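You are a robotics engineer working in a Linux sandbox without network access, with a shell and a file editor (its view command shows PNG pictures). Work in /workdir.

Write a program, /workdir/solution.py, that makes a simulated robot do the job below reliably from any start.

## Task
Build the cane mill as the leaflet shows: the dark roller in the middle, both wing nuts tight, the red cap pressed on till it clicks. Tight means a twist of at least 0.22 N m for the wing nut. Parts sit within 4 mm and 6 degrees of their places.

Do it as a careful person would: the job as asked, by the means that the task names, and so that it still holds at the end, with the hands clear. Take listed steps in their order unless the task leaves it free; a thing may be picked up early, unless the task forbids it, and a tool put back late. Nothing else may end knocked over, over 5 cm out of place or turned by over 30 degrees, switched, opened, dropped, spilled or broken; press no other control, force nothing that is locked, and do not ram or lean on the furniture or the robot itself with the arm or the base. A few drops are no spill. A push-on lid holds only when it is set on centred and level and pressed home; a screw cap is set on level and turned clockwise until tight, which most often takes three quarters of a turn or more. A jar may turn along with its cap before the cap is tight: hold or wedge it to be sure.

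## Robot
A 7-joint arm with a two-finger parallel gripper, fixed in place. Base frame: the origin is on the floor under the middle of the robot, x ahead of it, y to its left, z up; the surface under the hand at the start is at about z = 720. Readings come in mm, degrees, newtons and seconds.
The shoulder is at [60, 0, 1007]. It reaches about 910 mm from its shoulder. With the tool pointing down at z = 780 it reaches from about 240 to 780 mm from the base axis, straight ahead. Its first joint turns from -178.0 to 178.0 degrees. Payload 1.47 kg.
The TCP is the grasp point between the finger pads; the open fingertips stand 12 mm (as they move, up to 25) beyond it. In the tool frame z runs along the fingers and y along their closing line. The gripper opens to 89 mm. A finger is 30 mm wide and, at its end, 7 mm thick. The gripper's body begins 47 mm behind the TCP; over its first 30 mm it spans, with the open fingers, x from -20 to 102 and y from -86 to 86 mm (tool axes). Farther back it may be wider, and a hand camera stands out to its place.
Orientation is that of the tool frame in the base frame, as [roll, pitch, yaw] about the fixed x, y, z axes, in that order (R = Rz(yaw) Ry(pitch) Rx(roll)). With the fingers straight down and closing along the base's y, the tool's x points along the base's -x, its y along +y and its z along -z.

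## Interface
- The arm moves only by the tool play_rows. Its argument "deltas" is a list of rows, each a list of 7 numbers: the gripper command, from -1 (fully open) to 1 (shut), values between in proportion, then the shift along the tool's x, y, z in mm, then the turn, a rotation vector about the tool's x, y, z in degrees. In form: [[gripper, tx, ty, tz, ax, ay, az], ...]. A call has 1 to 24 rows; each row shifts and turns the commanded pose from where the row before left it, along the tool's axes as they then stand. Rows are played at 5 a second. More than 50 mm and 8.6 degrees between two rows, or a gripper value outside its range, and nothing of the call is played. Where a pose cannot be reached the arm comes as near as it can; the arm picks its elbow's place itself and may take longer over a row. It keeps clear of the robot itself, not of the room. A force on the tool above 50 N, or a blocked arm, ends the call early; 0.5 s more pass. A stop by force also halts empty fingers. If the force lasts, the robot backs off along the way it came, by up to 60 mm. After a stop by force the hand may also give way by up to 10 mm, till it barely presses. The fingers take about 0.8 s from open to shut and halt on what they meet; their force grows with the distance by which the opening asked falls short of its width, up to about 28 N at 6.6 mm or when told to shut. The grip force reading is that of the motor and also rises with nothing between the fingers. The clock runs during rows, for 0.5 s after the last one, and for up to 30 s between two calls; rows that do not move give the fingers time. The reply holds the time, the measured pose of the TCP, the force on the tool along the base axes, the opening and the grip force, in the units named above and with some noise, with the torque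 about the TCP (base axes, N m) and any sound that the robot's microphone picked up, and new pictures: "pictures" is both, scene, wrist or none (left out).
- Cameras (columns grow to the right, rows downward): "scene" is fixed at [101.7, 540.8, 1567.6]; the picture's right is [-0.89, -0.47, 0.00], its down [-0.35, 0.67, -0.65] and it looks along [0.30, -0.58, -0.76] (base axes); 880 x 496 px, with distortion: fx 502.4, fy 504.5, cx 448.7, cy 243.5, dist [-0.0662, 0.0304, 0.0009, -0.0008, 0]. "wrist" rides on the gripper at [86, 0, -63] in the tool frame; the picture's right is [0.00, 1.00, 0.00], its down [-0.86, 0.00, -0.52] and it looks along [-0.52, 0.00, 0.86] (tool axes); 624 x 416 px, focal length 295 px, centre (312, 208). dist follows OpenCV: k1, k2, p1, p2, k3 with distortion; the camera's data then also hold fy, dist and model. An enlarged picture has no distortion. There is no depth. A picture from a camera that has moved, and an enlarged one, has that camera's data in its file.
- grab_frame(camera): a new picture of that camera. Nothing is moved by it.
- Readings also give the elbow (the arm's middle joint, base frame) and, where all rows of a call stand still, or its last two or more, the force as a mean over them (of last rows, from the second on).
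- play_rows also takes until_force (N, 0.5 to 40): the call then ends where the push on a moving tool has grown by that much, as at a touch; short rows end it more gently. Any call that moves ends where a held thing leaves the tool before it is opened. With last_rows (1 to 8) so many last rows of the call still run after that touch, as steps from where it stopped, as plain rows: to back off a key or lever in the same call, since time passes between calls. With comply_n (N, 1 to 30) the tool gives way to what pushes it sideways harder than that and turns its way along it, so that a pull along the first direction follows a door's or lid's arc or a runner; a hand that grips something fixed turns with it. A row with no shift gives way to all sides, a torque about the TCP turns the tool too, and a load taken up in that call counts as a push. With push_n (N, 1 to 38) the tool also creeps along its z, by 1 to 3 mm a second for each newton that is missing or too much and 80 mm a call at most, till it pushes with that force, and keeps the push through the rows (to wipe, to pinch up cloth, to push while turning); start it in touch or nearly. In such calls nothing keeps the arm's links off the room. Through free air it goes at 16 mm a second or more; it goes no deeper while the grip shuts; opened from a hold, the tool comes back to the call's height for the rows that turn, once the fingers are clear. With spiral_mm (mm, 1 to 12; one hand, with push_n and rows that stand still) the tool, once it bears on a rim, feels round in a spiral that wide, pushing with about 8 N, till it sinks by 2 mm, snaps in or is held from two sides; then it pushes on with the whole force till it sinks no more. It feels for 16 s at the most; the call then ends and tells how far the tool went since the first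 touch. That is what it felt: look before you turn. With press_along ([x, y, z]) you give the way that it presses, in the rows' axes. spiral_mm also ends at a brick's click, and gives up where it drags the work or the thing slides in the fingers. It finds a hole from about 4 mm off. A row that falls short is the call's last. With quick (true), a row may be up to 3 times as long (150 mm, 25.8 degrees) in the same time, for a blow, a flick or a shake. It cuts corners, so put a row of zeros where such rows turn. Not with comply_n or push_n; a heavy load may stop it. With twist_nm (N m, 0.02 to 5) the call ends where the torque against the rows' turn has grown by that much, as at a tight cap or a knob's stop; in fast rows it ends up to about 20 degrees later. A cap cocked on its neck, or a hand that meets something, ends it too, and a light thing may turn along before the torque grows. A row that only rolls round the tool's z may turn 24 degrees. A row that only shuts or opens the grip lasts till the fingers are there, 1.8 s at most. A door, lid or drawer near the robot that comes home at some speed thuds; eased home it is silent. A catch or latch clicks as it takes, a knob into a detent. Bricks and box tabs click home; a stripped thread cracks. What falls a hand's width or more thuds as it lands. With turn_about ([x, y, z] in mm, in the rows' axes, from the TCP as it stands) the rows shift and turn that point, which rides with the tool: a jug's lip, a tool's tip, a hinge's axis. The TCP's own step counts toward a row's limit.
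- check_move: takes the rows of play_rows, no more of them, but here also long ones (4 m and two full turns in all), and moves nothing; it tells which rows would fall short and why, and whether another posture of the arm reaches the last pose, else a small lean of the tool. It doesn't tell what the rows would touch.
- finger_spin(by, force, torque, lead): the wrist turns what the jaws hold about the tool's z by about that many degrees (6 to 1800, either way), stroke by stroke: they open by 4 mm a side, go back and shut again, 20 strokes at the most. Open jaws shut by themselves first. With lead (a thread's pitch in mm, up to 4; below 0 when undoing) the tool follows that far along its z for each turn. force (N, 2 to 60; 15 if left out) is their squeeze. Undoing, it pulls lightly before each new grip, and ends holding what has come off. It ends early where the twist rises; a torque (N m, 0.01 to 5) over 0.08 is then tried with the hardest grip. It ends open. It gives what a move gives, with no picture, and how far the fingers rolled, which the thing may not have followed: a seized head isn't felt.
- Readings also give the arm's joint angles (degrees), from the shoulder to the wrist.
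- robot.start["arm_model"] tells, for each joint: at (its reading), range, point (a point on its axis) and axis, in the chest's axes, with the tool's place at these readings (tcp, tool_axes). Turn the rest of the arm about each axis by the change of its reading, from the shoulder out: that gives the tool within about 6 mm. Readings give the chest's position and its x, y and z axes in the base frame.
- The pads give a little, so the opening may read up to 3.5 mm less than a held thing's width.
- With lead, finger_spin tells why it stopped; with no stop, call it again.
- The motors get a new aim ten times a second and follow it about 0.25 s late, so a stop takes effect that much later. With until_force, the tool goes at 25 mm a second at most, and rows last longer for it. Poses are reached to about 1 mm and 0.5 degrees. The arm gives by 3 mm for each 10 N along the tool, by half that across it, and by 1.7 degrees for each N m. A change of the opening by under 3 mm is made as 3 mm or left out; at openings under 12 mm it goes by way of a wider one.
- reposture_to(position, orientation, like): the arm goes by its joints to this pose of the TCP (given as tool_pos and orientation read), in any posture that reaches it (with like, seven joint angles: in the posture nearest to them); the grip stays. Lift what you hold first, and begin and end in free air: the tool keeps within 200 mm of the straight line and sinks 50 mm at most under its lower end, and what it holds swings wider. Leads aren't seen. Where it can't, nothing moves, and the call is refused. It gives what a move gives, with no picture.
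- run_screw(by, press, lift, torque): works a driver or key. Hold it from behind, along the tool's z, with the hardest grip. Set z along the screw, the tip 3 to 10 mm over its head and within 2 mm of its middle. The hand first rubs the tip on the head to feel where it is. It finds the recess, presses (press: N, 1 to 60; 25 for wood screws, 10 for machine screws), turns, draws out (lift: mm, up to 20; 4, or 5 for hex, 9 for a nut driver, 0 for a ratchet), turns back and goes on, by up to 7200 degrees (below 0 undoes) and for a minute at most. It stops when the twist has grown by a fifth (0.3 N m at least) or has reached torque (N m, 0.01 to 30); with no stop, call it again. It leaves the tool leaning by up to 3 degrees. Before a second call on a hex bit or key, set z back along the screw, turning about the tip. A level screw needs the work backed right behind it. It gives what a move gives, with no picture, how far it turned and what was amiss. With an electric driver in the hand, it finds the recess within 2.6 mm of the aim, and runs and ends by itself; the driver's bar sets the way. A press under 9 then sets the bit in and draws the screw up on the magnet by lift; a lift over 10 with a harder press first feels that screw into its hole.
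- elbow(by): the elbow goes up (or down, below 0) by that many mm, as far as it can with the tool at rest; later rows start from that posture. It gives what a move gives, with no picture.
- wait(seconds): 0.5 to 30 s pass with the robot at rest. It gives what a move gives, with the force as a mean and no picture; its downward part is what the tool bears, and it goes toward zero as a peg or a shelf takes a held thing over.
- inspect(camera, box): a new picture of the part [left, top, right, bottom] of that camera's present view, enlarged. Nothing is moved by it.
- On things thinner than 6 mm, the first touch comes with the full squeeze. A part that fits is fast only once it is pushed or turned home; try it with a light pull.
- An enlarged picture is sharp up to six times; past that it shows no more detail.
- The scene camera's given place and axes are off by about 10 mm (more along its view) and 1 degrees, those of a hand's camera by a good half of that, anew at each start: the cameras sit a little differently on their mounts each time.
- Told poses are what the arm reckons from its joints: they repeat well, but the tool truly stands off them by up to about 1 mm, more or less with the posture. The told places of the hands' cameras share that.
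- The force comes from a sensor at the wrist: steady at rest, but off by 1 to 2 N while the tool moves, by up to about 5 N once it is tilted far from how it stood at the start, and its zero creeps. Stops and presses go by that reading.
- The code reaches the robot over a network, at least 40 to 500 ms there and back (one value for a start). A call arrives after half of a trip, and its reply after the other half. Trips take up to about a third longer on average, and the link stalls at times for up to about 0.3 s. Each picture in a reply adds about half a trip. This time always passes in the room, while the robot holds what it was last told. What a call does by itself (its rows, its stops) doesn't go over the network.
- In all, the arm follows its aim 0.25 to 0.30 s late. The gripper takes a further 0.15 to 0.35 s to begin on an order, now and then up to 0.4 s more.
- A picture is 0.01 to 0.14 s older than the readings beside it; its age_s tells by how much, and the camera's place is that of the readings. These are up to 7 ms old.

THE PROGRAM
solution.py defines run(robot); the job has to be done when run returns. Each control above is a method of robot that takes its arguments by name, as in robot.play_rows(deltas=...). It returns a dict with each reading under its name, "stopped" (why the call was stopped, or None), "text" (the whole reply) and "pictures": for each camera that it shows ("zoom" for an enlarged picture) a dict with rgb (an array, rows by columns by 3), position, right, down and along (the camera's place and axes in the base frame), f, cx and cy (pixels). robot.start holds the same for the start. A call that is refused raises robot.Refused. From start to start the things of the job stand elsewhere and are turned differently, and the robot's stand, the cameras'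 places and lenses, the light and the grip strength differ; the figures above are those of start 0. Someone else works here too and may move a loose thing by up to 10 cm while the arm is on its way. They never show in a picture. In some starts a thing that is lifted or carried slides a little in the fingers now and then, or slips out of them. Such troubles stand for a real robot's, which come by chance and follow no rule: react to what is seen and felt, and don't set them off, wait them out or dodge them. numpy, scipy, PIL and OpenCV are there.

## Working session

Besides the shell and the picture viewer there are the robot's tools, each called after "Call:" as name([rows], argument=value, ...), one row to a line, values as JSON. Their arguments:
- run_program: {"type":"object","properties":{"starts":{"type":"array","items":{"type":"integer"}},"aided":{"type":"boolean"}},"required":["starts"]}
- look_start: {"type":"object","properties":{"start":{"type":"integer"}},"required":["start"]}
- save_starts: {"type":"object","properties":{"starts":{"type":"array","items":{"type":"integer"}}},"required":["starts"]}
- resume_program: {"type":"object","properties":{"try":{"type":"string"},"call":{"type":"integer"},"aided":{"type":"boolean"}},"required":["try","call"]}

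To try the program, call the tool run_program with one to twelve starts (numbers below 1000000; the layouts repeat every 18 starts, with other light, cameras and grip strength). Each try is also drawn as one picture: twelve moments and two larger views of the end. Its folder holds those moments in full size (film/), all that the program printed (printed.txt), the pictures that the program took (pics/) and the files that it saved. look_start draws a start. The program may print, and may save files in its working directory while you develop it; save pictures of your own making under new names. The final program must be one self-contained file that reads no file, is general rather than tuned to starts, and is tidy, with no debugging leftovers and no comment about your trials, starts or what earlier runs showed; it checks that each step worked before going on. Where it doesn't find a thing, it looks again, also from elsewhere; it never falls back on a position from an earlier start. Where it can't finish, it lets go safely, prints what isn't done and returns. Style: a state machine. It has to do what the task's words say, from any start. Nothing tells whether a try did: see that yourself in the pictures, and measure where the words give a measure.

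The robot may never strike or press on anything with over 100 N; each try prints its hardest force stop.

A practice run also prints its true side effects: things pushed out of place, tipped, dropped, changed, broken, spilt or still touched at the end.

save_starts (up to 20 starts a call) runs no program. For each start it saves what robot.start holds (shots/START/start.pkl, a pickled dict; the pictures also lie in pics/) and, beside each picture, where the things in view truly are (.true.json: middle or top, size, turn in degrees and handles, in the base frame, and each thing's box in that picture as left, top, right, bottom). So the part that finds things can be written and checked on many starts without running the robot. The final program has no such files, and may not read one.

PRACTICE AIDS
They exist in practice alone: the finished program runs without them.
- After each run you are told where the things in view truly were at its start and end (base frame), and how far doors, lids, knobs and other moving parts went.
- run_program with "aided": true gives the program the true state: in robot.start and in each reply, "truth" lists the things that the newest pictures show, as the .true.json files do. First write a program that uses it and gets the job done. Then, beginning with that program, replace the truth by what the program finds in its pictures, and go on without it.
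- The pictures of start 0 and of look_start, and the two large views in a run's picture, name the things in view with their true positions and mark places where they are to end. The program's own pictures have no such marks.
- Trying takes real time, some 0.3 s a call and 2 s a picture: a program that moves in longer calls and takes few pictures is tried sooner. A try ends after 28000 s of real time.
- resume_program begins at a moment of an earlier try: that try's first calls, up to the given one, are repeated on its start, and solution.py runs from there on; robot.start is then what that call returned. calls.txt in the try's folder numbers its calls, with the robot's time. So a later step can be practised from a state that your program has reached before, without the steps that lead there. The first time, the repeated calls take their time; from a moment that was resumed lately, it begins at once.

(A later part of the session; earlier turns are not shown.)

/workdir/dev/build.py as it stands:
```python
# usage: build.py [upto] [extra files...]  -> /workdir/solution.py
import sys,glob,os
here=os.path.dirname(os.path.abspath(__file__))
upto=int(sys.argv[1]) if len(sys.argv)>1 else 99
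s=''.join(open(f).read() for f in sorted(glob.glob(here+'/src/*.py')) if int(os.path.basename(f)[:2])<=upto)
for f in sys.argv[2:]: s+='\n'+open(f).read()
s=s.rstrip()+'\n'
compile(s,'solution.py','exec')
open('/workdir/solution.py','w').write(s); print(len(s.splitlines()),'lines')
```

```bash
cd /workdir/dev; sed -n 1,340p src/50_job.py
```

```text
# --------------------------------------------------------------------------------------
# The job
# --------------------------------------------------------------------------------------

NUT_TORQUE = 0.30       # N m; well over the 0.22 that counts as tight
THREAD_PITCH = 1.25
SQUARE_PLAY = 5.0       # degrees by which a gear or the crank can turn on its shaft
GIVE = 0.6              # mm by which the arm yields to a newton along the tool
PATIENCE = 24           # new attempts at one step before the job is given up
TILES = ((0, 0, 324, 216), (300, 0, 624, 216), (0, 150, 324, 366), (300, 150, 624, 366))
NEAR_TILES = ((0, 50, 324, 266), (300, 50, 624, 266))


class State(enum.Enum):
    SURVEY = enum.auto()        # look over the whole table
    SEARCH = enum.auto()        # look closely round a place where a missing thing may be
    CHOOSE = enum.auto()        # plan the next move of a part
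    LOCATE = enum.auto()        # look at it again from over it
    PICK = enum.auto()
    GRAB = enum.auto()          # anyhow, out of a place where no proper hold fits
    SLIDE = enum.auto()         # along the table, out of a tight place
    SET_DOWN = enum.auto()      # on the table, to be taken again in a better way
    SEAT = enum.auto()          # in the mill
    THREAD = enum.auto()        # start a nut on its stud
    TIGHTEN = enum.auto()
    TWIST = enum.auto()         # ease a bush that binds into its seat
    PRESS = enum.auto()
    CHECK = enum.auto()
    RECOVER = enum.auto()
    LAY_DOWN = enum.auto()      # get rid of a part that is badly held
    DONE = enum.auto()


class Job:
    """Builds the mill. Each state is a method that returns the next state or raises Trouble."""

    def __init__(self, robot):
        self.arm = Arm(robot)
        self.world = World(self.arm.kinematics)
        self.steps, self.built = leaflet_steps(), []
        self.hue = self.mill = None
        self.plan, self.building = None, False
        self.goal = None        # where the plan's part is to end
        self.grasp = None       # the held part's pose in the tool's frame
        self.grip_opening = 0.0
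        self.leads, self.searched, self.surveyed, self.sweeps = [], [], False, 0
        self.mistaken = []      # finds that a closer look did not bear out
        self.troubles, self.attempts = [], 0    # in the present step: the states that failed, the plans made
        self.twists = 0

    def run(self, state=State.SURVEY):
        while state is not State.DONE:
            try:
                state = getattr(self, state.name.lower())()
            except (Trouble, ValueError, self.arm.robot.Refused) as trouble:
                print(f"{self.step.name}: {trouble}")
                self.troubles.append(state)
                state = State.RECOVER if len(self.troubles) < PATIENCE + 4 else State.DONE
        left = [step.name for step in self.steps[len(self.built):]]
        print("Not done: " + ", ".join(left) if left else "The mill is built.")

    @property
    def step(self):
        return self.steps[len(self.built)]

    @property
    def part(self):
        return self.plan and self.plan.thing

    @property
    def held(self):
        """The held part's pose."""
        return self.arm.tool @ self.grasp

    @property
    def holding(self):
        return self.grasp is not None and abs(self.arm.opening - self.grip_opening) < 2.2

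    @property
    def overlap(self):
        """How far the held part could slide down before it leaves the fingers."""
        tips = heights((finger_shape(self.plan.hold.grip.width), self.arm.tool))[0]
        return float(np.clip(heights((self.part.kind.shape, self.held))[1] - tips, 13, 32))

    def bodies(self, *left_out):
        return [t.body for t in self.world.without(*left_out)]

    # ---- moving about

    def go(self, goal, **options):
        stopped = self.arm.move(goal, **options)
        if stopped or self.arm.miss(goal)[0] > 6:
            raise Trouble(f"a move did not arrive ({stopped})")

    def go_high(self, goal, joints=None):
        """Go by the joints, which is safe only over everything."""
        if self.arm.aim[2, 3] < self.world.ceiling() - 30 and not self.get_clear():
            raise Trouble("the hand did not get clear of the table")
        stopped = self.arm.reposture(goal, joints)
        if stopped:
            raise Trouble(f"a move over the table was stopped ({stopped})")

    def way_up(self, tool, rise, near=None):
        thing = self.part if self.grasp is not None else None
        load = thing and (thing.kind.shape, self.grasp)
        for margin in (1.0, 0.0):
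            way = self.world.way_up(tool, rise, self.world.without(thing), load, near, margin)
            if way:
                return way
        raise Trouble("there is no free way for the arm")

    def rise(self, by):
        """Straight up by so much at least, gently at first, and on to a pose over everything."""
        aim = self.arm.aim
        way, clear = self.way_up(aim, by, self.arm.joints), shifted(aim, UP * min(by, 30))
        stopped = self.arm.follow(between(aim, clear, 10) + between(clear, way.corner)
                                  + between(way.corner, way.top))
        if stopped:
            raise Trouble(f"the way up was stopped ({stopped})")

    def get_clear(self):
        """Up over everything, from wherever the tool is. Returns whether it got there."""
        arm, level = self.arm, self.world.ceiling() + 20
        try:
            self.rise(HOVER * (arm.aim[2, 3] < level))
            return True
        except Trouble:
            azimuth, radius, z, *lean, spin = polar_of(arm.aim)
        for out, share in ((0, 1), (0, 0), (100, 1), (-100, 1), (100, 0), (-100, 0), (200, 1), (200, 0)):
            top = polar_pose(azimuth, radius + out, max(z, level), *np.multiply(lean, share), spin)
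            way = between(arm.aim, top, 10, 4)
            if arm.can_follow(way):
                return not arm.follow(way, until_force=10)
        return False

    def come_over(self, tool, height, rise):
        """From over everything to some height over a pose."""
        way, goal = self.way_up(tool, rise), shifted(tool, UP * height)
        self.go_high(way.top, way.joints)
        stopped = self.arm.follow(between(way.top, way.corner) + between(way.corner, goal), rest=2)
        if stopped or self.arm.miss(goal)[0] > 6:
            raise Trouble(f"the way down did not arrive ({stopped})")

    def carry_over(self, height, rise):
        """Take the held part to some height over its goal; low, so that it cannot fall far."""
        arm, drop, load = self.arm, self.plan.drop, (self.part.kind.shape, self.grasp)
        path = self.world.low_way(arm.aim, arm.joints, shifted(drop, UP * height), self.world.without(self.part),
                                  load, self.overlap)
        stopped = path and arm.follow(path, rest=2)
        if stopped and stopped != OUT_OF_REACH:
            raise Trouble(f"the {self.part.kind.name} did not arrive ({stopped})")
        if stopped or not path:
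            self.rise(0 if path else HOVER)
            self.come_over(drop, height, rise)

    # ---- looking

    def sweep(self):
        """Views of the whole table, from other places each time."""
        views, aside = [], wrap(9 * self.sweeps, 28)
        stations = [((azimuth + aside, 500, 1150, 33), (None, *TILES)) for azimuth in (-56, -28, 0, 28, 56)]
        stations += [((azimuth + aside, 380, 1100, 8), NEAR_TILES) for azimuth in (48, 16, -16, -48)]
        self.sweeps += 1
        self.arm.set_jaws(FULL_OPENING)
        for station, windows in stations:
            self.go_high(polar_pose(*station, 0, 0))
            views += [self.arm.look(window) for window in windows]
        return views

    def find_mill(self, views):
        """Find the base, and from close views of it, how the camera sits on the hand."""
        arm, self.hue = self.arm, table_hue(views)
        finder = Finder(views, self.hue)
        found = finder.find(MILL, 1, MILL.rests)
        if not found:
            raise Trouble("the mill's base was not found")
        mill = found[0]
        close = best_views(views, BASE, mill.pose, most=3)
        azimuth, radius = polar_of(mill.pose)[:2]
        for z, *attitude in ((260, 0, 0, -125), (200, 0, 0, -40), (260, 15, 12, 40), (200, 0, 0, 110)):
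            self.go_high(polar_pose(azimuth, radius - 20, TABLE + 260, *attitude))
            self.go(shifted(arm.aim, UP * (z - 260)), rest=1)
            close += [arm.look_at(apply(mill.pose, BASE.corners)),
                      arm.look_at(apply(mill.pose, [(SLOT_X, 0, 40), (0, 70, 44), (0, -70, 44)]))]
        self.go(shifted(arm.aim, UP * 60))
        hand_eye, mill.pose, support = calibrate(close, mill.pose)
        if support < 0.55:
            raise Trouble("the mill's base was not seen clearly")
        for view in views:
            view.hand_eye = arm.hand_eye = hand_eye
        self.mill, self.world.table = mill, finder.table
        self.world.things = [mill, find_leaflet([v for v in views if v.f < 1.2 * views[0].f], mill)]

    def forget(self, *things):
        """These things are no longer known; the search for them begins where they were."""
        self.world.things = self.world.without(*things)
        self.leads += [thing.middle for thing in things]

    def moved(self, views, near=None):
        """The loose things (round a point) that the views should show and do not; nudged ones are followed."""
        gone = []
        for thing in self.world.movable():
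            if near is None or np.linalg.norm((thing.middle - near)[:2]) < 190:
                others = self.bodies(thing)
                showing = best_views(views, *thing.body, others, most=2, least=0.7)
                if showing:
                    T, support = fit_pose(showing, *thing.body, (2, 2, 0, 0, 0, 2), others, reach=3)
                    if support < 0.4:
                        gone.append(thing)
                    elif support > 0.7 and np.linalg.norm((T - thing.pose)[:3, 3]) > 2.5 and thing is not self.part:
                        thing.pose = T
        return gone

    def take_stock(self, views, near=None):
        """Find what is missing in new views, and say where to go on."""
        world = self.world
        self.forget(*self.moved(views, near))
        finder = Finder(views, self.hue, world.things, world.table, self.mistaken)
        world.things = finder.known
        for kind in world.missing():
            as_laid_out = near is None and not self.built and kind not in (KINGS, PALES)
            seats = [self.goal] if self.building and kind is self.step.kind else []
            finder.find(kind, kind.count - len(world.all(kind)), kind.rests[:1] if as_laid_out else kind.rests,
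                        near, seats, least=0.66 if near is None else 0.58)
        self.leads += [thing.middle for thing in finder.doubtful if not finder.clashes(thing)][:4]
        self.leads += [point for kind in world.missing() for point in finder.blobs(kind, finder.on_table, 2)]
        self.leads = [p for p in self.leads if all(np.linalg.norm((p - q)[:2]) > 45 for q in self.searched)]
        if world.missing() and self.leads and len(self.searched) < (7 if self.surveyed else 3):
            return State.SEARCH
        if world.missing() and not self.surveyed:
            return State.SURVEY
        self.leads, self.searched, self.surveyed = [], [], False
        return State.CHOOSE

    def refit(self, thing, views):
        """Correct a loose thing's pose from close views, the last of which has to show it."""
        shape, others = thing.kind.shape, self.bodies(thing)
        turns = np.arange(-5, 6) * 110 / shape.radius if thing.kind.period or thing.tilt % 175 > 5 else (0,)
        T = search_pose(views[-1:], shape, thing.settled(), 6, 1.0, turns, others)
        fits = [fit_pose(views, shape, T, (2, 2, 0.2, 0.2, 0.2, 4), others)]
        for lift in (0, 6, 12) if fits[0][1] < 0.8 else ():     # it may be perched on something
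            start = shifted(T, unit(views[-1].camera[:3, 3] - thing.middle) * lift)
            perched, support = fit_pose(views, shape, start, (3, 3, 3, 4, 4, 4), others, reach=3)
            fits.append((perched, support - 0.05))
        T = max(fits, key=lambda fit: fit[1])[0]
        if shape in SHAFTS:
            T = search_pose(views, SHAFTS[shape], T, 1, 0.5, range(-45, 45, 3), others, axis=T[:3, 2])
        if shape is GEAR and thing.tilt < 20:       # its teeth repeat more often than its square does
            T = best_of(views, HUB, T, [T @ pose(yaw=yaw) for yaw in (0, 30, 60)], 0.7, others)[1]
        if shape is STRAINER and (self.troubles or thing.tilt > 20):
            T = Thing(STRAINERS, by_slits(views, T, others)).settled()
        T, support = fit_pose(views[-1:], shape, T, (0.5, 0.5, 0, 0, 0, 0.3), others)
        if support < 0.45:
            self.mistaken.append(thing)
            raise Trouble(f"the {thing.kind.name} is not where it was")
        change, thing.pose = T @ inverse(thing.pose), T
        return change

    def refit_grasp(self):
        """Look how the part lies between the fingers, where it may have slid or swung."""
        shape, grip, others = self.part.kind.shape, self.plan.hold.grip, self.bodies(self.part)
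        views = [self.arm.look_at(apply(self.held, shape.corners), 12)]
        tool = views[0].tool
        T, across = tool @ self.grasp, tool[:3, 1]
        aside, at = unit(np.cross(across, -UP)), apply(T, grip.at)
        down, swings = np.cross(aside, across), np.arange(-4, 5) * min(5, 120 / shape.radius)
        if shape is STRAINER:       # seen edge on or face on, it tells little of a swing
            swings = (0,)
        slips = np.array(list(itertools.product(np.arange(-1, self.overlap), swings)))
        poses = [shifted(turned(T, across * angle, at), down * d) for d, angle in slips]
        T = best_of(views, shape, T, poses, 1.0, others, np.sqrt(np.abs(slips)) @ (0.02, 0.03))[1]
        T, support = fit_pose(views, shape, T, (0.3, 1, 0.3, 0.3, 0.5, 3 if grip.round else 0.5), others,
                              axes=np.c_[aside, across, down], about=at)
        if support < 0.4:
            raise Trouble(f"the {self.part.kind.name} was not seen in the hand")
        if grip is STRAINER_EDGES:
            T = fit_pose(views, GRILLE, T, (1.5, 1, 1.5, 0.3, 4, 0.5), others, 0.8, np.c_[aside, across, down], at)[0]
        self.grasp = inverse(tool) @ T
        self.grasp[1, 3] -= apply(self.grasp, grip.at)[1]       # the pads centre it
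        self.part.pose = self.held

    def on_shaft(self):
        """Look at the roller under the held part. Returns the part's place on the roller as that stands."""
        goal = self.goal
        roller = min((t for t in self.built if t.kind in (KINGS, PALES)),
                     key=lambda t: np.linalg.norm(t.pose[:2, 3] - goal[:2, 3]))
        shape, upright = roller.kind.shape, pose((*goal[:2, 3], roller.pose[2, 3]), goal[:3, :3])
        top, others = SHAFTS[shape], self.bodies(roller)
        views = [self.arm.look_at(apply(upright, shape.solids[3].corners), 12)]
        T = search_pose(views, top, upright, 3.5, 0.5, np.arange(-45, 45, 3), others)
        T, support = fit_pose(views, top, T, (1.5, 1.5, 0.3, 0, 0, 5), others, reach=0.7)
        if support < 0.3:
            raise Trouble(f"the {roller.kind.name}'s shaft was not seen")
        spin = wrap(heading(T[:3, 0]) - heading(goal[:3, 0]), 90) * bool(self.part.kind.period)
        return pose((*T[:2, 3], goal[2, 3]), turn(UP * spin) @ goal[:3, :3])

    # ---- handling the held part

    def height(self):
        """How far the held part is over its goal."""
        return self.held[2, 3] - self.goal[2, 3]

    def carry_to(self, T, height, **options):
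        self.go(shifted(T, UP * height) @ inverse(self.grasp), **options)

    def lower(self, place, entries, force, down_to=0.0):
        """Move the held part down over a place, slowly where it may meet something, till it is resisted."""
        levels, end = [self.height()], down_to or -GIVE * force - 1
        while levels[-1] > end:
            near = levels[-1] < 6 or any(-2.5 < levels[-1] - entry < 6 for entry in entries)
            levels.append(max(levels[-1] - (np.clip(force / 3, 1, 2) if near else 5), end))
        path = [shifted(place, UP * z) @ inverse(self.grasp) for z in levels[1:]]
        self.arm.follow(path, rest=2, until_force=force)
        if not self.holding:
            raise Trouble(f"the {self.part.kind.name} left the hand")

    def insert(self, place, entries, down_to, enough):
        """Bring the held part down to some height over a place, feeling for the way where it catches."""
        arm = self.arm
        for attempt in range(len(entries) + 3):
            self.lower(place, entries, 6, down_to)
            stuck = self.height()
            if stuck > max(enough, down_to + 2.5):
                self.lower(place, entries, 9, down_to)
            if self.height() < enough or attempt and self.height() < min(entries[-1] - 6, 12):
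                return      # past all rims, it is more likely to have slid in the fingers than to be caught
            down = (arm.aim[:3, :3].T @ -UP).tolist()
            if self.height() > stuck - 2.5 and self.part.kind in (GEARS, CRANKS) and attempt:
                arm.follow([turned(arm.aim, UP * a, place[:3, 3]) for a in (2, 4, 6, 4, 2, 0, -2, -4, -6, -4, -2, 0)],
                           push_n=6, press_along=down)
            if self.height() > stuck - 2.5:
                arm.follow([], rest=5, push_n=9, spiral_mm=2.5, press_along=down)
                aside = (self.held[:3, 3] - place[:3, 3]) * (1, 1, 0)
                if np.linalg.norm(aside) > 5:
                    break
                if self.height() < stuck - 2:
                    place = shifted(place, aside)
        if self.height() > enough:
            raise Trouble(f"the {self.part.kind.name} did not go in")
```

```bash
cd /workdir/dev; sed -n 341,660p src/50_job.py
```

```text
    def tap_in(self):
        """Tap across the slot till the held part enters it, and return that place; dragged, it would swing."""
        entry = self.step.entries[0]
        for across, along in sorted(itertools.product(range(-4, 5), (0, 1, -1)),
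                                    key=lambda tap: abs(tap[0]) + 3.5 * abs(tap[1])):
            place = self.goal @ pose((along, across, 0))
            self.carry_to(place, entry + 2.5, step=4, rest=1)
            self.lower(place, (entry,), 3, entry - 7)
            if self.height() < entry - 5:
                return place
        raise Trouble(f"the {self.part.kind.name} did not find its slot")

    def let_go(self):
        self.part.pose, self.grasp = self.held, None
        self.arm.set_jaws(max(self.plan.hold.grip.width, self.arm.opening) + 7)

    def screw(self, degrees, lead=THREAD_PITCH, pace=12.0, **options):
        """Turn the tool clockwise about the stud, sinking by lead for each full turn."""
        angles = np.linspace(0, degrees, int(np.ceil(abs(degrees) / pace)) + 1)[1:]
        return self.arm.follow([shifted(turned(self.arm.aim, -UP * a, self.goal[:3, 3]), -UP * lead * a / 360)
                                for a in angles], **options)

    # ---- states

    def survey(self):
        views = self.sweep()
        if self.mill is None:
            self.find_mill(views)
        self.leads, self.surveyed = [], True
        return self.take_stock(views)

    def search(self):
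        point = np.r_[self.leads.pop(0)[:2], TABLE + 20]
        self.searched.append(point)
        ring, views = point + np.c_[circle(SEARCH_RADIUS, sides=8), np.zeros(8)], []
        self.arm.set_jaws(FULL_OPENING)
        for out, left in ((10, -26), (-22, 0), (10, 26)):
            self.go_high(self.world.vantage(point, out + 8 * (len(self.troubles) % 3 - 1), left))
            views += [self.arm.look(), self.arm.look_at(ring, 0)]
        return self.take_stock(views, point)

    def choose(self):
        if len(self.built) == len(self.steps) or self.attempts > PATIENCE:
            return State.DONE
        self.plan, self.attempts, self.twists = None, self.attempts + 1, 0
        if not self.world.loose(self.step.kind):
            raise Trouble(f"no {self.step.kind.name} was found")
        self.plan, self.building = self.world.plan_for(self.step, self.mill.pose @ self.step.place)
        self.goal = shifted(self.plan.drop @ inverse(self.plan.hold.tool), -UP * self.step.release * self.building)
        return State.LOCATE

    def locate(self):
        arm, world, plan, part = self.arm, self.world, self.plan, self.part
        corners, middle = apply(part.pose, part.kind.shape.corners), part.middle
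        if arm.jaws < FULL_OPENING:
            arm.set_jaws(FULL_OPENING)
        self.go_high(world.vantage(middle, -12, 14 * (-1) ** self.attempts))
        views = [arm.look(), arm.look_at(corners, 20)]
        self.forget(*self.moved(views, middle))
        if self.leads:
            return State.SEARCH
        self.come_over(plan.pick, HOVER, HOVER)
        change = self.refit(part, [views[1], arm.look_at(corners)])
        plan.pick = change @ plan.pick
        swing = np.linalg.norm(turn_of(change[:3, :3]))
        if np.linalg.norm(part.middle - middle) + swing / 2 > 3:
            source = plan.pick @ inverse(plan.hold.tool)
            pick = world.best_pose(part.kind, plan.hold, source[None], world.without(part), (8, 4), HOVER)
            if not pick or swing > 90 or plan.hold.rough or not plan.hold.grip.lifts:
                self.rise(0)
                return State.CHOOSE
            plan.opening = pick[2]
        return State.GRAB if plan.hold.rough else State.PICK

    def pick(self):
        arm, plan, grip = self.arm, self.plan, self.plan.hold.grip
        self.world.failed_holds.append(plan.hold)
        arm.set_jaws(plan.opening)
        self.go(shifted(plan.pick, UP * HOVER))
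        if arm.move(plan.pick, step=8, rest=1, until_force=8) and arm.miss(plan.pick)[0] > 2.5:
            raise Trouble(f"the fingers met something on their way to the {self.part.kind.name}")
        if heights(self.part.body)[1] < TABLE + 6:      # so flat that the fingertips have to brush the table
            arm.move(shifted(plan.pick, -UP * 4), step=2)
        arm.set_jaws(0)
        at = apply(inverse(arm.tool) @ plan.pick @ inverse(plan.hold.tool), grip.at) * (1, 0, 1)
        if grip.width and not -min(5, grip.width / 2) < arm.opening - grip.width < 2:
            arm.set_jaws(plan.opening)
            raise Trouble(f"the {self.part.kind.name} is not between the fingers")
        R = plan.hold.tool[:3, :3].T
        self.grasp, self.grip_opening = pose(at - R @ grip.at, R), arm.opening
        self.world.failed_holds.pop()
        if self.building and self.part.kind is NUTS and np.linalg.norm((self.held - self.goal)[:2, 3]) < 4:
            return State.TIGHTEN        # it is on its stud already
        return State.SEAT if self.building else State.SET_DOWN if grip.lifts else State.SLIDE

    def grab(self):
        arm, plan = self.arm, self.plan
        self.world.failed_holds.append(plan.hold)
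        arm.set_jaws(plan.opening)
        self.go(shifted(plan.pick, UP * HOVER))
        arm.move(plan.pick, step=5, rest=1, until_force=6)
        arm.set_jaws(0)
        self.grasp, self.grip_opening = inverse(arm.tool) @ self.part.pose, arm.opening
        if arm.opening < 2 or arm.move(shifted(arm.aim, UP * 24), step=4, until_force=10):
            self.let_go()
            raise Trouble(f"the {self.part.kind.name} did not come out")
        self.rise(HOVER)
        return State.LAY_DOWN

    def slide(self):
        self.go(shifted(self.arm.aim, (self.plan.drop - self.arm.aim)[:3, 3] * (1, 1, 0)), step=5, until_force=10)
        self.let_go()
        self.part.pose = self.part.settled()
        self.rise(HOVER)
        return State.CHOOSE

    def set_down(self):
        self.carry_over(self.overlap + 7, HOVER)
        self.refit_grasp()
        self.carry_to(self.goal, 8)
        self.lower(self.goal, (), 3)
        self.let_go()
        if not self.get_clear():
            raise Trouble("the way up was stopped")
        if self.part.kind is STRAINERS:
            self.part.pose = pose((*self.part.pose[:2, 3], self.goal[2, 3]), self.goal[:3, :3])
            return State.CHOOSE
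        if self.part.tilt < 5:
            self.part.pose = resting(self.part.kind.shape, self.goal[:3, :3], *self.part.middle[:2])
            return State.CHOOSE
        self.forget(self.part)          # it may have rolled or tipped
        return State.SEARCH

    def seat(self):
        step = self.step
        hover = step.entries[0] - step.release + self.overlap + 7
        self.carry_over(hover, hover)
        self.refit_grasp()
        if step.kind is NUTS:
            return State.THREAD
        first = self.on_shaft() if step.caught else self.goal
        self.carry_to(first, step.entries[0] + 7)
        if step.caught:
            self.insert(first, step.entries, step.caught, step.caught + 3)
            spin = wrap(heading(self.goal[:3, 0]) - heading(first[:3, 0]))
            if abs(spin) > 2:       # the shaft turns along, but lags by its play
                self.carry_to(self.goal @ pose(yaw=np.copysign(SQUARE_PLAY, spin)), step.caught, step=1, rest=1)
            self.carry_to(self.goal, step.caught, step=1, rest=1)
        place = self.tap_in() if self.plan.hold.grip is STRAINER_EDGES else self.goal
        self.arm.clicked = False
        self.insert(place, step.entries, step.release, step.pressed or 3)
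        binds = step.kind is BUSHES and self.height() > step.release + 1
        self.let_go()
        return State.TWIST if binds else State.PRESS if step.pressed else State.CHECK

    def thread(self):
        arm, entry = self.arm, self.step.entries[0]
        self.screw(-155 - arm.joints[6], lead=0)
        self.goal = pose(self.goal[:3, 3], yaw=heading(self.held[:3, 0]))
        self.carry_to(self.goal, entry + 7)
        self.lower(self.goal, (entry - 2,), 4)
        if not entry - 6 < self.height() < entry + 3:
            raise Trouble("the wing nut did not meet its stud")
        arm.move(shifted(arm.aim, -UP * 2), rest=2)
        if self.screw(270, pace=8, twist_nm=0.12, rest=2):
            self.screw(-155 - arm.joints[6])
            raise Trouble("the wing nut jammed on its stud")
        level = arm.tool[2, 3]
        easy = shifted(arm.aim, UP * (level - arm.aim[2, 3]))
        arm.move(shifted(easy, UP * 3.5), step=1.5, rest=3)
        if arm.tool[2, 3] > level + 1.8:
            raise Trouble("the wing nut did not take the thread")
        arm.move(easy, step=1.5)
        return State.TIGHTEN

    def tighten(self):
        """Half turns of the wrist till the nut bears, then small ones till it is tight."""
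        arm, idle = self.arm, 0.0
        for _ in range(24):
            if arm.joints[6] > 25:
                arm.set_jaws(54)
                self.screw(-180, lead=0, rest=2)
                idle = arm.twist
                arm.set_jaws(0)
            if not self.holding:
                raise Trouble("the wings are not between the fingers")
            bears = self.screw(115 - arm.joints[6], twist_nm=0.1, rest=2)
            for _ in range(14 if bears else 0):
                self.screw(1.5, rest=3)
                if arm.twist - idle > NUT_TORQUE:
                    if self.height() > 5.5:
                        raise Trouble("the wing nut jammed on its stud")
                    self.goal = pose(self.goal[:3, 3], yaw=heading(self.held[:3, 0]))
                    self.let_go()
                    return State.CHECK
        raise Trouble("the wing nut does not get tight")

    def twist(self):
        """Take the bush by the top of its flange, and turn it under a light push till it slips home."""
        arm, bush, axis = self.arm, self.part, self.goal[:3, 3]
        width, others = BUSHES.grips[0].width, self.world.without(bush)
        self.twists += 1

        def over(place, angle=0.0):
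            return pose((*axis[:2], place[2, 3] + 16 + fingertip(width)), turn(UP * angle) @ self.plan.drop[:3, :3])

        def has_room(angle):
            tool = over(self.goal, angle)
            return self.world.crowding(tool, (width, width + 7), (BUSH, self.goal), others) is not None

        self.go(shifted(over(bush.pose), UP * 11), step=15)
        arm.set_jaws(width + 7)
        arm.move(over(bush.pose), step=3, rest=1, until_force=4)
        arm.set_jaws(0)
        self.grasp, self.grip_opening = inverse(arm.tool) @ bush.pose, arm.opening
        sides = [itertools.takewhile(has_room, angles) for angles in (range(-3, -40, -3), range(6, 40, 3))]
        home = min(2.5, self.height() - 1)
        for last, angle in itertools.pairwise(itertools.chain((0, 0, 3), *sides)):
            level, turning = self.height(), turned(arm.aim, UP * (angle - last), arm.aim[:3, 3])
            if (level < home or arm.opening < width - 5
                    or arm.follow(between(arm.aim, turning, turn_step=3), rest=2, push_n=5)):
                break
            if self.height() < level - 1:
                arm.follow([], rest=6, push_n=5)
        self.let_go()
        return State.PRESS

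    def press(self):
        """Press the part home with the fingertips, which also tells how deep it sits."""
        arm, kind = self.arm, self.part.kind
        opening = 0.0 if kind in (STRAINERS, KINGS, PALES, CAPS) else 18.0      # astride a shaft or a stud
        top = kind.shape.corners[np.hypot(*kind.shape.corners[:, :2].T) < 25, 2].max()
        home = pose(self.goal[:3, 3] + UP * (top + fingertip(opening)), arm.aim[:3, :3])
        self.go(shifted(home, UP * (max(self.part.pose[2, 3] - self.goal[2, 3], 0) + 6)), step=15)
        arm.set_jaws(opening)
        arm.move(shifted(home, -UP * 3), step=2, rest=2, until_force=3)

        def is_home():
            return arm.clicked if kind is CAPS else arm.tool[2, 3] - home[2, 3] < 1.2

        if kind is BUSHES and not is_home() and self.twists < 3:
            self.part.pose = shifted(self.goal, UP * (arm.tool[2, 3] - home[2, 3]))
            return State.TWIST
        for force in (12, 19, 25, 31, 35, 38, 38) if self.step.pressed else (15,):
            if not is_home():
                arm.follow([], rest=10, push_n=force, comply_n=2)
        for _ in range(5 if self.step.pressed else 0):      # on up to the arm's own limit
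            if is_home() or arm.move(shifted(arm.aim, -UP * 2), step=1, rest=5):
                break
        pressed = arm.clicked if kind is CAPS else arm.tool[2, 3] - home[2, 3] < 2.8
        arm.move(shifted(arm.aim, UP * (25 + GIVE * abs(arm.force[2]))), step=5, rest=2)
        if not pressed:
            raise Trouble(f"the {kind.name} could not be pressed home")
        return State.CHECK

    def check(self):
        """See that the part has stayed in its place."""
        arm, part, place = self.arm, self.part, self.goal
        shape, others, part.pose = part.kind.shape, self.bodies(part), place
        self.rise(self.step.entries[0] + 15)
        if angle_between(arm.aim[:3, 2], -UP) > 25:     # the camera would look past the part
            self.go_high(self.world.vantage(part.middle, -12, 14))
        corners, levels = apply(place, shape.corners), np.arange(-12, 25)
        views = [arm.look_at(corners, 20)]
        arm.move(arm.aim @ pose(Y * np.copysign(60, (SHOULDER - arm.aim[:3, 3]) @ arm.aim[:3, 1])), rest=2)
        views.append(arm.look_at(corners, 20))
        T = best_of(views, shape, place, [shifted(place, UP * z) for z in levels], 1.5, others,
                    0.02 * np.sqrt(np.abs(levels)))[1]
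        T, support = fit_pose(views, shape, T, (1, 1, 1, 1.5, 1.5, 3), others, reach=3, about=T[:3, 3])
        off = T[:3, 3] - place[:3, 3]
        if support < 0.45 or np.hypot(*off[:2]) > 4 or not -7 < off[2] < 4:
            raise Trouble(f"the {part.kind.name} is not in its place")
        part.built_in = True
        self.built.append(part)
        self.plan, self.building, self.troubles, self.attempts = None, False, [], 0
        self.world.failed_holds, self.mistaken = [], []
        return State.CHOOSE

    def recover(self):
        """Go on with a part that is still well held, or else free the hand and look for the part."""
        arm, failed, patient = self.arm, self.troubles[-1], len(self.troubles) < PATIENCE
        if self.grasp is not None:
            arm.follow([], rest=4)      # fingers that have lost their part take a moment to shut
            if self.holding and failed in (State.SEAT, State.THREAD) and self.troubles.count(failed) % 3 and patient:
                return State.SEAT
            guided = (self.building and np.linalg.norm((self.held - self.goal)[:2, 3]) < 4
                      and self.height() < self.step.entries[0] - 1)
            borne = failed in (State.TIGHTEN, State.TWIST) or not self.holding and (
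                guided or heights((self.part.kind.shape, self.held))[0] < TABLE + 12)
            if arm.opening > 2 and not borne and failed is not State.LAY_DOWN:
                return State.LAY_DOWN
            self.let_go()
            if guided and failed is State.SEAT and patient:
                return State.PRESS
        if failed is State.CHOOSE:
            self.forget(*self.world.loose(self.step.kind))
        elif self.plan and self.part in self.world.things:
            self.forget(self.part)
        self.plan = None
        self.get_clear()
        if not patient or self.troubles.count(State.CHOOSE) > 3:
            return State.DONE
        return State.SEARCH if self.leads else State.SURVEY

    def lay_down(self):
        arm, spots = self.arm, self.world.free_spots(self.part)
        if spots and self.get_clear():
            arm.reposture(polar_pose(*polar_of(pose(spots[0]))[:2], *polar_of(arm.aim)[2:]))
        arm.move(shifted(arm.aim, UP * (TABLE - arm.aim[2, 3])), step=5, until_force=4)
        self.let_go()
        self.forget(self.part)
        self.plan = None
        self.get_clear()
        return State.SEARCH if len(self.troubles) < PATIENCE else State.DONE


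def run(robot):
    Job(robot).run()
```

```bash
cd /workdir/dev; rm -rf /tmp/src_v12; cp -r src /tmp/src_v12; python build.py; cp /workdir/solution.py /tmp/solution_v12.py; grep -nE "open\(|pickle|truth|import os|imwrite" /workdir/solution.py; python -m pyflakes /workdir/solution.py 2>/dev/null | head
```

```text
2398 lines
```

Call:
run_program(starts=[123,124,125,126,127,128])

```text
start 123: the program ran to its end; ended at 1883 s after 979 calls; force stops 0; side effects: none; picture: runs/052_start123/film.png
truly, at the start (base frame, mm): pale roller middle [731.0, 160.0, 744.0], turned 86.0 degrees; brass bush middle [278.0, 148.0, 731.0], turned 177.0 degrees; brass bush middle [211.0, 41.0, 731.0], turned -98.0 degrees; brass bush middle [209.0, 99.0, 731.0], turned 174.0 degrees; black pillar middle [596.0, -228.0, 757.0], turned -89.0 degrees; brass bush middle [230.0, 220.0, 731.0], turned -18.0 degrees; brass bush middle [276.0, -64.0, 731.0], turned 35.0 degrees; brass bush middle [323.0, 62.0, 731.0], turned -154.0 degrees; dark king roller middle [424.0, 272.0, 798.0], turned -133.0 degrees; red head beam middle [437.0, -600.0, 726.0], turned -53.0 degrees; yellow gear middle [320.0, -255.0, 731.0], turned -169.0 degrees; yellow gear middle [532.0, -337.0, 731.0], turned 89.0 degrees; black pillar middle [491.0, -434.0, 757.0], turned -127.0 degrees; yellow gear middle [222.0, -398.0, 731.0], turned -11.0 degrees; mill crank middle [400.0, -364.0, 751.0], turned 64.0 degrees; juice strainer middle [304.0, -170.0, 744.0], turned -103.0 degrees
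truly, at the end (base frame, mm): pale roller middle [480.0, -180.0, 818.0], turned 15.0 degrees; black pillar middle [481.0, -236.0, 801.0], turned -128.0 degrees; dark king roller middle [479.0, -130.0, 830.0], turned 180.0 degrees; red head beam middle [480.0, -130.0, 845.0], turned -90.0 degrees; yellow gear middle [481.0, -181.0, 871.0], turned -164.0 degrees; yellow gear middle [481.0, -78.0, 871.0], turned 14.0 degrees; black pillar middle [481.0, -24.0, 801.0], turned -140.0 degrees; yellow gear middle [479.0, -130.0, 871.0], turned 90.0 degrees; mill crank middle [434.0, -129.0, 912.0], turned -180.0 degrees; juice strainer middle [431.0, -131.0, 765.0], turned -90.0 degrees; pale roller middle [481.0, -79.0, 818.0], turned -165.0 degrees; wing nut middle [480.0, -236.0, 864.0], turned -50.0 degrees; wing nut middle [480.0, -24.0, 864.0], turned 158.0 degrees; red shaft cap middle [479.0, -130.0, 906.0], turned -52.0 degrees; leaflet middle [759.0, -130.0, 853.0], turned -90.0 degrees; strainer holder middle [304.0, -170.0, 728.0], turned -102.0 degrees
middle upper bush: the bush is not between the fingers
middle gear: the gear did not arrive (stopped in row 9: the held thing left the tool; the commanded pose is now the measured one)
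right gear: the gear did not arrive (stopped in row 9: the held thing left the tool; the commanded pose is now the measured one)
crank: the fingers met something on their way to the red cap
The mill is built.

start 124: the program ran to its end; ended at 1662 s after 869 calls; force stops 0; side effects: none; picture: runs/052_start124/film.png
truly, at the start (base frame, mm): pale roller middle [478.0, 323.0, 786.0], turned 8.0 degrees; brass bush middle [411.0, 358.0, 731.0], turned 132.0 degrees; brass bush middle [377.0, 431.0, 731.0], turned 11.0 degrees; brass bush middle [712.0, 362.0, 731.0], turned -16.0 degrees; black pillar middle [358.0, -96.0, 757.0], turned 47.0 degrees; brass bush middle [283.0, 373.0, 731.0], turned -25.0 degrees; brass bush middle [310.0, 146.0, 731.0], turned -83.0 degrees; brass bush middle [671.0, 274.0, 731.0], turned 158.0 degrees; dark king roller middle [448.0, 240.0, 798.0], turned -3.0 degrees; red head beam middle [432.0, -24.0, 726.0], turned -85.0 degrees; yellow gear middle [412.0, -238.0, 731.0], turned -122.0 degrees; yellow gear middle [547.0, -222.0, 731.0], turned 88.0 degrees; black pillar middle [643.0, -301.0, 757.0], turned 16.0 degrees; yellow gear middle [394.0, -428.0, 731.0], turned -140.0 degrees; mill crank middle [308.0, -344.0, 751.0], turned 92.0 degrees; juice strainer middle [335.0, -11.0, 744.0], turned -118.0 degrees
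truly, at the end (base frame, mm): pale roller middle [530.0, -32.0, 818.0], turned -75.0 degrees; brass bush middle [530.0, 71.0, 848.0], turned 1.0 degrees; black pillar middle [530.0, -86.0, 801.0], turned 7.0 degrees; dark king roller middle [529.0, 19.0, 830.0], turned 0.0 degrees; red head beam middle [530.0, 19.0, 845.0], turned -90.0 degrees; yellow gear middle [530.0, 71.0, 871.0], turned -164.0 degrees; yellow gear middle [530.0, -32.0, 871.0], turned 15.0 degrees; black pillar middle [531.0, 126.0, 801.0], turned 110.0 degrees; yellow gear middle [529.0, 19.0, 871.0], turned -90.0 degrees; mill crank middle [484.0, 19.0, 911.0], turned -180.0 degrees; juice strainer middle [481.0, 19.0, 765.0], turned -90.0 degrees; pale roller middle [530.0, 71.0, 818.0], turned -73.0 degrees; wing nut middle [530.0, 126.0, 863.0], turned 143.0 degrees; wing nut middle [530.0, -86.0, 864.0], turned 149.0 degrees; red shaft cap middle [528.0, 19.0, 907.0], turned 66.0 degrees; strainer holder middle [335.0, -11.0, 728.0], turned -118.0 degrees
head beam: the fingers met something on their way to the head beam
head beam: the fingers met something on their way to the head beam
The mill is built.

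start 125: the program ran to its end; ended at 2027 s after 991 calls; force stops 0; side effects: none; picture: runs/052_start125/film.png
truly, at the start (base frame, mm): pale roller middle [547.0, 425.0, 786.0], turned -96.0 degrees; brass bush middle [341.0, 86.0, 731.0], turned -166.0 degrees; brass bush middle [488.0, 356.0, 731.0], turned -20.0 degrees; brass bush middle [380.0, 174.0, 731.0], turned 51.0 degrees; black pillar middle [486.0, -358.0, 757.0], turned 108.0 degrees; brass bush middle [536.0, 204.0, 731.0], turned 6.0 degrees; brass bush middle [314.0, 332.0, 731.0], turned 132.0 degrees; brass bush middle [301.0, 142.0, 731.0], turned 5.0 degrees; dark king roller middle [645.0, 36.0, 744.0], turned 175.0 degrees; red head beam middle [642.0, -526.0, 726.0], turned -43.0 degrees; yellow gear middle [427.0, -265.0, 731.0], turned 121.0 degrees; yellow gear middle [643.0, -254.0, 731.0], turned 81.0 degrees; black pillar middle [393.0, -188.0, 757.0], turned 82.0 degrees; yellow gear middle [309.0, -565.0, 731.0], turned 36.0 degrees; mill crank middle [468.0, -467.0, 751.0], turned -95.0 degrees; juice strainer middle [420.0, -86.0, 744.0], turned -107.0 degrees
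truly, at the end (base frame, mm): pale roller middle [530.0, -130.0, 818.0], turned 105.0 degrees; brass bush middle [531.0, -28.0, 849.0], turned -94.0 degrees; black pillar middle [530.0, 27.0, 801.0], turned -141.0 degrees; dark king roller middle [530.0, -79.0, 830.0], turned -90.0 degrees; red head beam middle [530.0, -79.0, 845.0], turned -90.0 degrees; yellow gear middle [531.0, -29.0, 871.0], turned 105.0 degrees; yellow gear middle [531.0, -131.0, 871.0], turned 105.0 degrees; black pillar middle [531.0, -186.0, 801.0], turned 54.0 degrees; yellow gear middle [531.0, -79.0, 871.0], turned 90.0 degrees; mill crank middle [486.0, -79.0, 912.0], turned -180.0 degrees; juice strainer middle [481.0, -81.0, 765.0], turned 90.0 degrees; pale roller middle [531.0, -28.0, 818.0], turned -75.0 degrees; wing nut middle [530.0, 26.0, 864.0], turned 162.0 degrees; wing nut middle [530.0, -186.0, 864.0], turned 130.0 degrees; red shaft cap middle [530.0, -79.0, 906.0], turned 22.0 degrees; strainer holder middle [420.0, -86.0, 728.0], turned -107.0 degrees
middle roller: there is no free way for the arm
left wing nut: the wing nut did not arrive (stopped in row 6: the held thing left the tool; the commanded pose is now the measured one)
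right wing nut: the wing nut did not arrive (stopped in row 7: the held thing left the tool; the commanded pose is now the measured one)
right wing nut: the wing nut jammed on its stud
crank: the crank did not arrive (stopped in row 5: the held thing left the tool; the commanded pose is now the measured one)
The mill is built.

start 126: the program ran to its end; ended at 1888 s after 915 calls; force stops 0; side effects: none; picture: runs/052_start126/film.png
truly, at the start (base frame, mm): pale roller middle [516.0, 271.0, 786.0], turned 123.0 degrees; brass bush middle [480.0, 371.0, 731.0], turned 58.0 degrees; brass bush middle [491.0, 115.0, 731.0], turned 29.0 degrees; brass bush middle [407.0, 152.0, 731.0], turned 77.0 degrees; black pillar middle [373.0, -313.0, 757.0], turned 19.0 degrees; brass bush middle [347.0, 184.0, 731.0], turned -88.0 degrees; brass bush middle [466.0, 187.0, 731.0], turned 78.0 degrees; brass bush middle [411.0, 220.0, 731.0], turned -63.0 degrees; dark king roller middle [695.0, 15.0, 798.0], turned -158.0 degrees; red head beam middle [459.0, -288.0, 726.0], turned -99.0 degrees; yellow gear middle [683.0, -197.0, 731.0], turned 127.0 degrees; yellow gear middle [366.0, -419.0, 731.0], turned -114.0 degrees; black pillar middle [552.0, -520.0, 757.0], turned -103.0 degrees; yellow gear middle [467.0, -525.0, 731.0], turned 37.0 degrees; mill crank middle [344.0, -206.0, 751.0], turned 36.0 degrees; juice strainer middle [440.0, 26.0, 744.0], turned -116.0 degrees
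truly, at the end (base frame, mm): pale roller middle [580.0, -29.0, 818.0], turned 14.0 degrees; black pillar middle [581.0, 26.0, 801.0], turned 126.0 degrees; brass bush middle [581.0, -30.0, 849.0], turned -133.0 degrees; dark king roller middle [581.0, -80.0, 830.0], turned -180.0 degrees; red head beam middle [581.0, -80.0, 845.0], turned -90.0 degrees; yellow gear middle [580.0, -131.0, 871.0], turned 105.0 degrees; yellow gear middle [580.0, -30.0, 871.0], turned -165.0 degrees; black pillar middle [580.0, -186.0, 801.0], turned -127.0 degrees; yellow gear middle [581.0, -80.0, 871.0], turned 90.0 degrees; mill crank middle [536.0, -81.0, 912.0], turned -180.0 degrees; juice strainer middle [531.0, -79.0, 765.0], turned 90.0 degrees; pale roller middle [580.0, -131.0, 818.0], turned -165.0 degrees; wing nut middle [580.0, -186.0, 864.0], turned 140.0 degrees; wing nut middle [580.0, 26.0, 864.0], turned 143.0 degrees; red shaft cap middle [580.0, -80.0, 906.0], turned -142.0 degrees; strainer holder middle [440.0, 26.0, 728.0], turned -116.0 degrees
right lower bush: the bush did not arrive (stopped in row 18: the held thing left the tool; the commanded pose is now the measured one)
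right wing nut: the wing nut did not arrive (stopped in row 6: the held thing left the tool; the commanded pose is now the measured one)
right wing nut: the wing nut did not arrive (stopped in row 24: the held thing left the tool; the commanded pose is now the measured one)
The mill is built.

start 127: the program ran to its end; ended at 2018 s after 937 calls; force stops 0; side effects: none; picture: runs/052_start127/film.png
truly, at the start (base frame, mm): pale roller middle [481.0, 379.0, 786.0], turned -72.0 degrees; brass bush middle [416.0, -72.0, 731.0], turned 20.0 degrees; brass bush middle [375.0, 107.0, 731.0], turned 177.0 degrees; brass bush middle [404.0, 198.0, 731.0], turned 102.0 degrees; black pillar middle [556.0, -390.0, 757.0], turned 145.0 degrees; brass bush middle [414.0, 2.0, 731.0], turned -174.0 degrees; brass bush middle [323.0, -10.0, 731.0], turned 11.0 degrees; brass bush middle [430.0, 127.0, 731.0], turned 63.0 degrees; dark king roller middle [748.0, 131.0, 798.0], turned -119.0 degrees; red head beam middle [338.0, -376.0, 726.0], turned -88.0 degrees; yellow gear middle [424.0, -203.0, 731.0], turned 164.0 degrees; yellow gear middle [475.0, -384.0, 731.0], turned -137.0 degrees; black pillar middle [496.0, -509.0, 757.0], turned 18.0 degrees; yellow gear middle [589.0, -631.0, 731.0], turned -173.0 degrees; mill crank middle [371.0, -605.0, 751.0], turned 49.0 degrees; juice strainer middle [319.0, -184.0, 744.0], turned -95.0 degrees
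truly, at the end (base frame, mm): pale roller middle [531.0, -79.0, 818.0], turned -165.0 degrees; black pillar middle [530.0, -237.0, 801.0], turned 123.0 degrees; dark king roller middle [530.0, -130.0, 830.0], turned -90.0 degrees; red head beam middle [530.0, -130.0, 845.0], turned -90.0 degrees; yellow gear middle [530.0, -79.0, 871.0], turned -165.0 degrees; yellow gear middle [530.0, -130.0, 871.0], turned -90.0 degrees; black pillar middle [530.0, -25.0, 801.0], turned -2.0 degrees; yellow gear middle [531.0, -182.0, 871.0], turned -165.0 degrees; mill crank middle [485.0, -130.0, 912.0], turned -180.0 degrees; juice strainer middle [481.0, -130.0, 765.0], turned 90.0 degrees; pale roller middle [531.0, -182.0, 818.0], turned -165.0 degrees; wing nut middle [530.0, -236.0, 864.0], turned -51.0 degrees; wing nut middle [530.0, -24.0, 864.0], turned 158.0 degrees; red shaft cap middle [529.0, -130.0, 907.0], turned -15.0 degrees; leaflet middle [753.0, -223.0, 853.0], turned -91.0 degrees; roller holder middle [570.0, 154.0, 734.0], turned -95.0 degrees
strainer: the strainer did not arrive (stopped in row 9: the held thing left the tool; the commanded pose is now the measured one)
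strainer: the strainer is not between the fingers
strainer: the strainer is not where it was
strainer: the strainer is not between the fingers
right gear: the gear did not arrive (stopped in row 8: the held thing left the tool; the commanded pose is now the measured one)
The mill is built.

start 128: the program ran to its end; ended at 1797 s after 861 calls; force stops 0; side effects: none; picture: runs/052_start128/film.png
truly, at the start (base frame, mm): pale roller middle [750.0, 497.0, 744.0], turned 105.0 degrees; brass bush middle [450.0, 251.0, 731.0], turned -69.0 degrees; brass bush middle [480.0, 474.0, 731.0], turned -3.0 degrees; brass bush middle [697.0, 201.0, 731.0], turned -156.0 degrees; black pillar middle [397.0, -303.0, 757.0], turned -82.0 degrees; brass bush middle [598.0, 584.0, 731.0], turned 35.0 degrees; brass bush middle [523.0, 528.0, 731.0], turned -83.0 degrees; brass bush middle [424.0, 502.0, 731.0], turned 107.0 degrees; dark king roller middle [433.0, 320.0, 798.0], turned -105.0 degrees; red head beam middle [679.0, -24.0, 726.0], turned -84.0 degrees; yellow gear middle [621.0, -242.0, 731.0], turned -80.0 degrees; yellow gear middle [461.0, -263.0, 731.0], turned 3.0 degrees; black pillar middle [463.0, -166.0, 757.0], turned -87.0 degrees; yellow gear middle [420.0, -398.0, 731.0], turned -144.0 degrees; mill crank middle [328.0, -172.0, 751.0], turned 80.0 degrees; juice strainer middle [438.0, -81.0, 744.0], turned -70.0 degrees
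truly, at the end (base frame, mm): pale roller middle [580.0, 18.0, 818.0], turned 15.0 degrees; black pillar middle [580.0, 176.0, 801.0], turned 21.0 degrees; brass bush middle [580.0, 18.0, 849.0], turned -4.0 degrees; dark king roller middle [581.0, 69.0, 830.0], turned -180.0 degrees; red head beam middle [580.0, 70.0, 845.0], turned 90.0 degrees; yellow gear middle [581.0, 18.0, 871.0], turned -165.0 degrees; yellow gear middle [580.0, 120.0, 871.0], turned 105.0 degrees; black pillar middle [581.0, -36.0, 801.0], turned -119.0 degrees; yellow gear middle [581.0, 69.0, 871.0], turned -90.0 degrees; mill crank middle [536.0, 69.0, 912.0], turned -180.0 degrees; juice strainer middle [531.0, 69.0, 765.0], turned 90.0 degrees; pale roller middle [581.0, 120.0, 818.0], turned 105.0 degrees; wing nut middle [580.0, -36.0, 864.0], turned -25.0 degrees; wing nut middle [580.0, 176.0, 864.0], turned -13.0 degrees; red shaft cap middle [581.0, 69.0, 906.0], turned 173.0 degrees; leaflet middle [846.0, 75.0, 853.0], turned -93.0 degrees
The mill is built.
```

```bash
cd /workdir; cmp solution.py /tmp/solution_v12.py && echo same; ls runs | tail -8; ls runs/052_start123 runs/052_start123/film; for d in runs/052_*; do echo == $d; cat $d/printed.txt | tail -12; done
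```

```text
same
050_start119
051_start119
052_start123
052_start124
052_start125
052_start126
052_start127
052_start128
runs/052_start123:
calls.txt
film
film.png
pics
printed.txt
solution.py

runs/052_start123/film:
00_0s.png
01_53s.png
02_121s.png
03_192s.png
04_297s.png
05_415s.png
06_682s.png
07_889s.png
08_1100s.png
09_1356s.png
10_1586s.png
11_1883s.png
== runs/052_start123
middle upper bush: the bush is not between the fingers
middle gear: the gear did not arrive (stopped in row 9: the held thing left the tool; the commanded pose is now the measured one)
right gear: the gear did not arrive (stopped in row 9: the held thing left the tool; the commanded pose is now the measured one)
crank: the fingers met something on their way to the red cap
The mill is built.
== runs/052_start124
head beam: the fingers met something on their way to the head beam
head beam: the fingers met something on their way to the head beam
The mill is built.
== runs/052_start125
middle roller: there is no free way for the arm
left wing nut: the wing nut did not arrive (stopped in row 6: the held thing left the tool; the commanded pose is now the measured one)
right wing nut: the wing nut did not arrive (stopped in row 7: the held thing left the tool; the commanded pose is now the measured one)
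right wing nut: the wing nut jammed on its stud
crank: the crank did not arrive (stopped in row 5: the held thing left the tool; the commanded pose is now the measured one)
The mill is built.
== runs/052_start126
right lower bush: the bush did not arrive (stopped in row 18: the held thing left the tool; the commanded pose is now the measured one)
right wing nut: the wing nut did not arrive (stopped in row 6: the held thing left the tool; the commanded pose is now the measured one)
right wing nut: the wing nut did not arrive (stopped in row 24: the held thing left the tool; the commanded pose is now the measured one)
The mill is built.
== runs/052_start127
strainer: the strainer did not arrive (stopped in row 9: the held thing left the tool; the commanded pose is now the measured one)
strainer: the strainer is not between the fingers
strainer: the strainer is not where it was
strainer: the strainer is not between the fingers
right gear: the gear did not arrive (stopped in row 8: the held thing left the tool; the commanded pose is now the measured one)
The mill is built.
== runs/052_start128
The mill is built.
```

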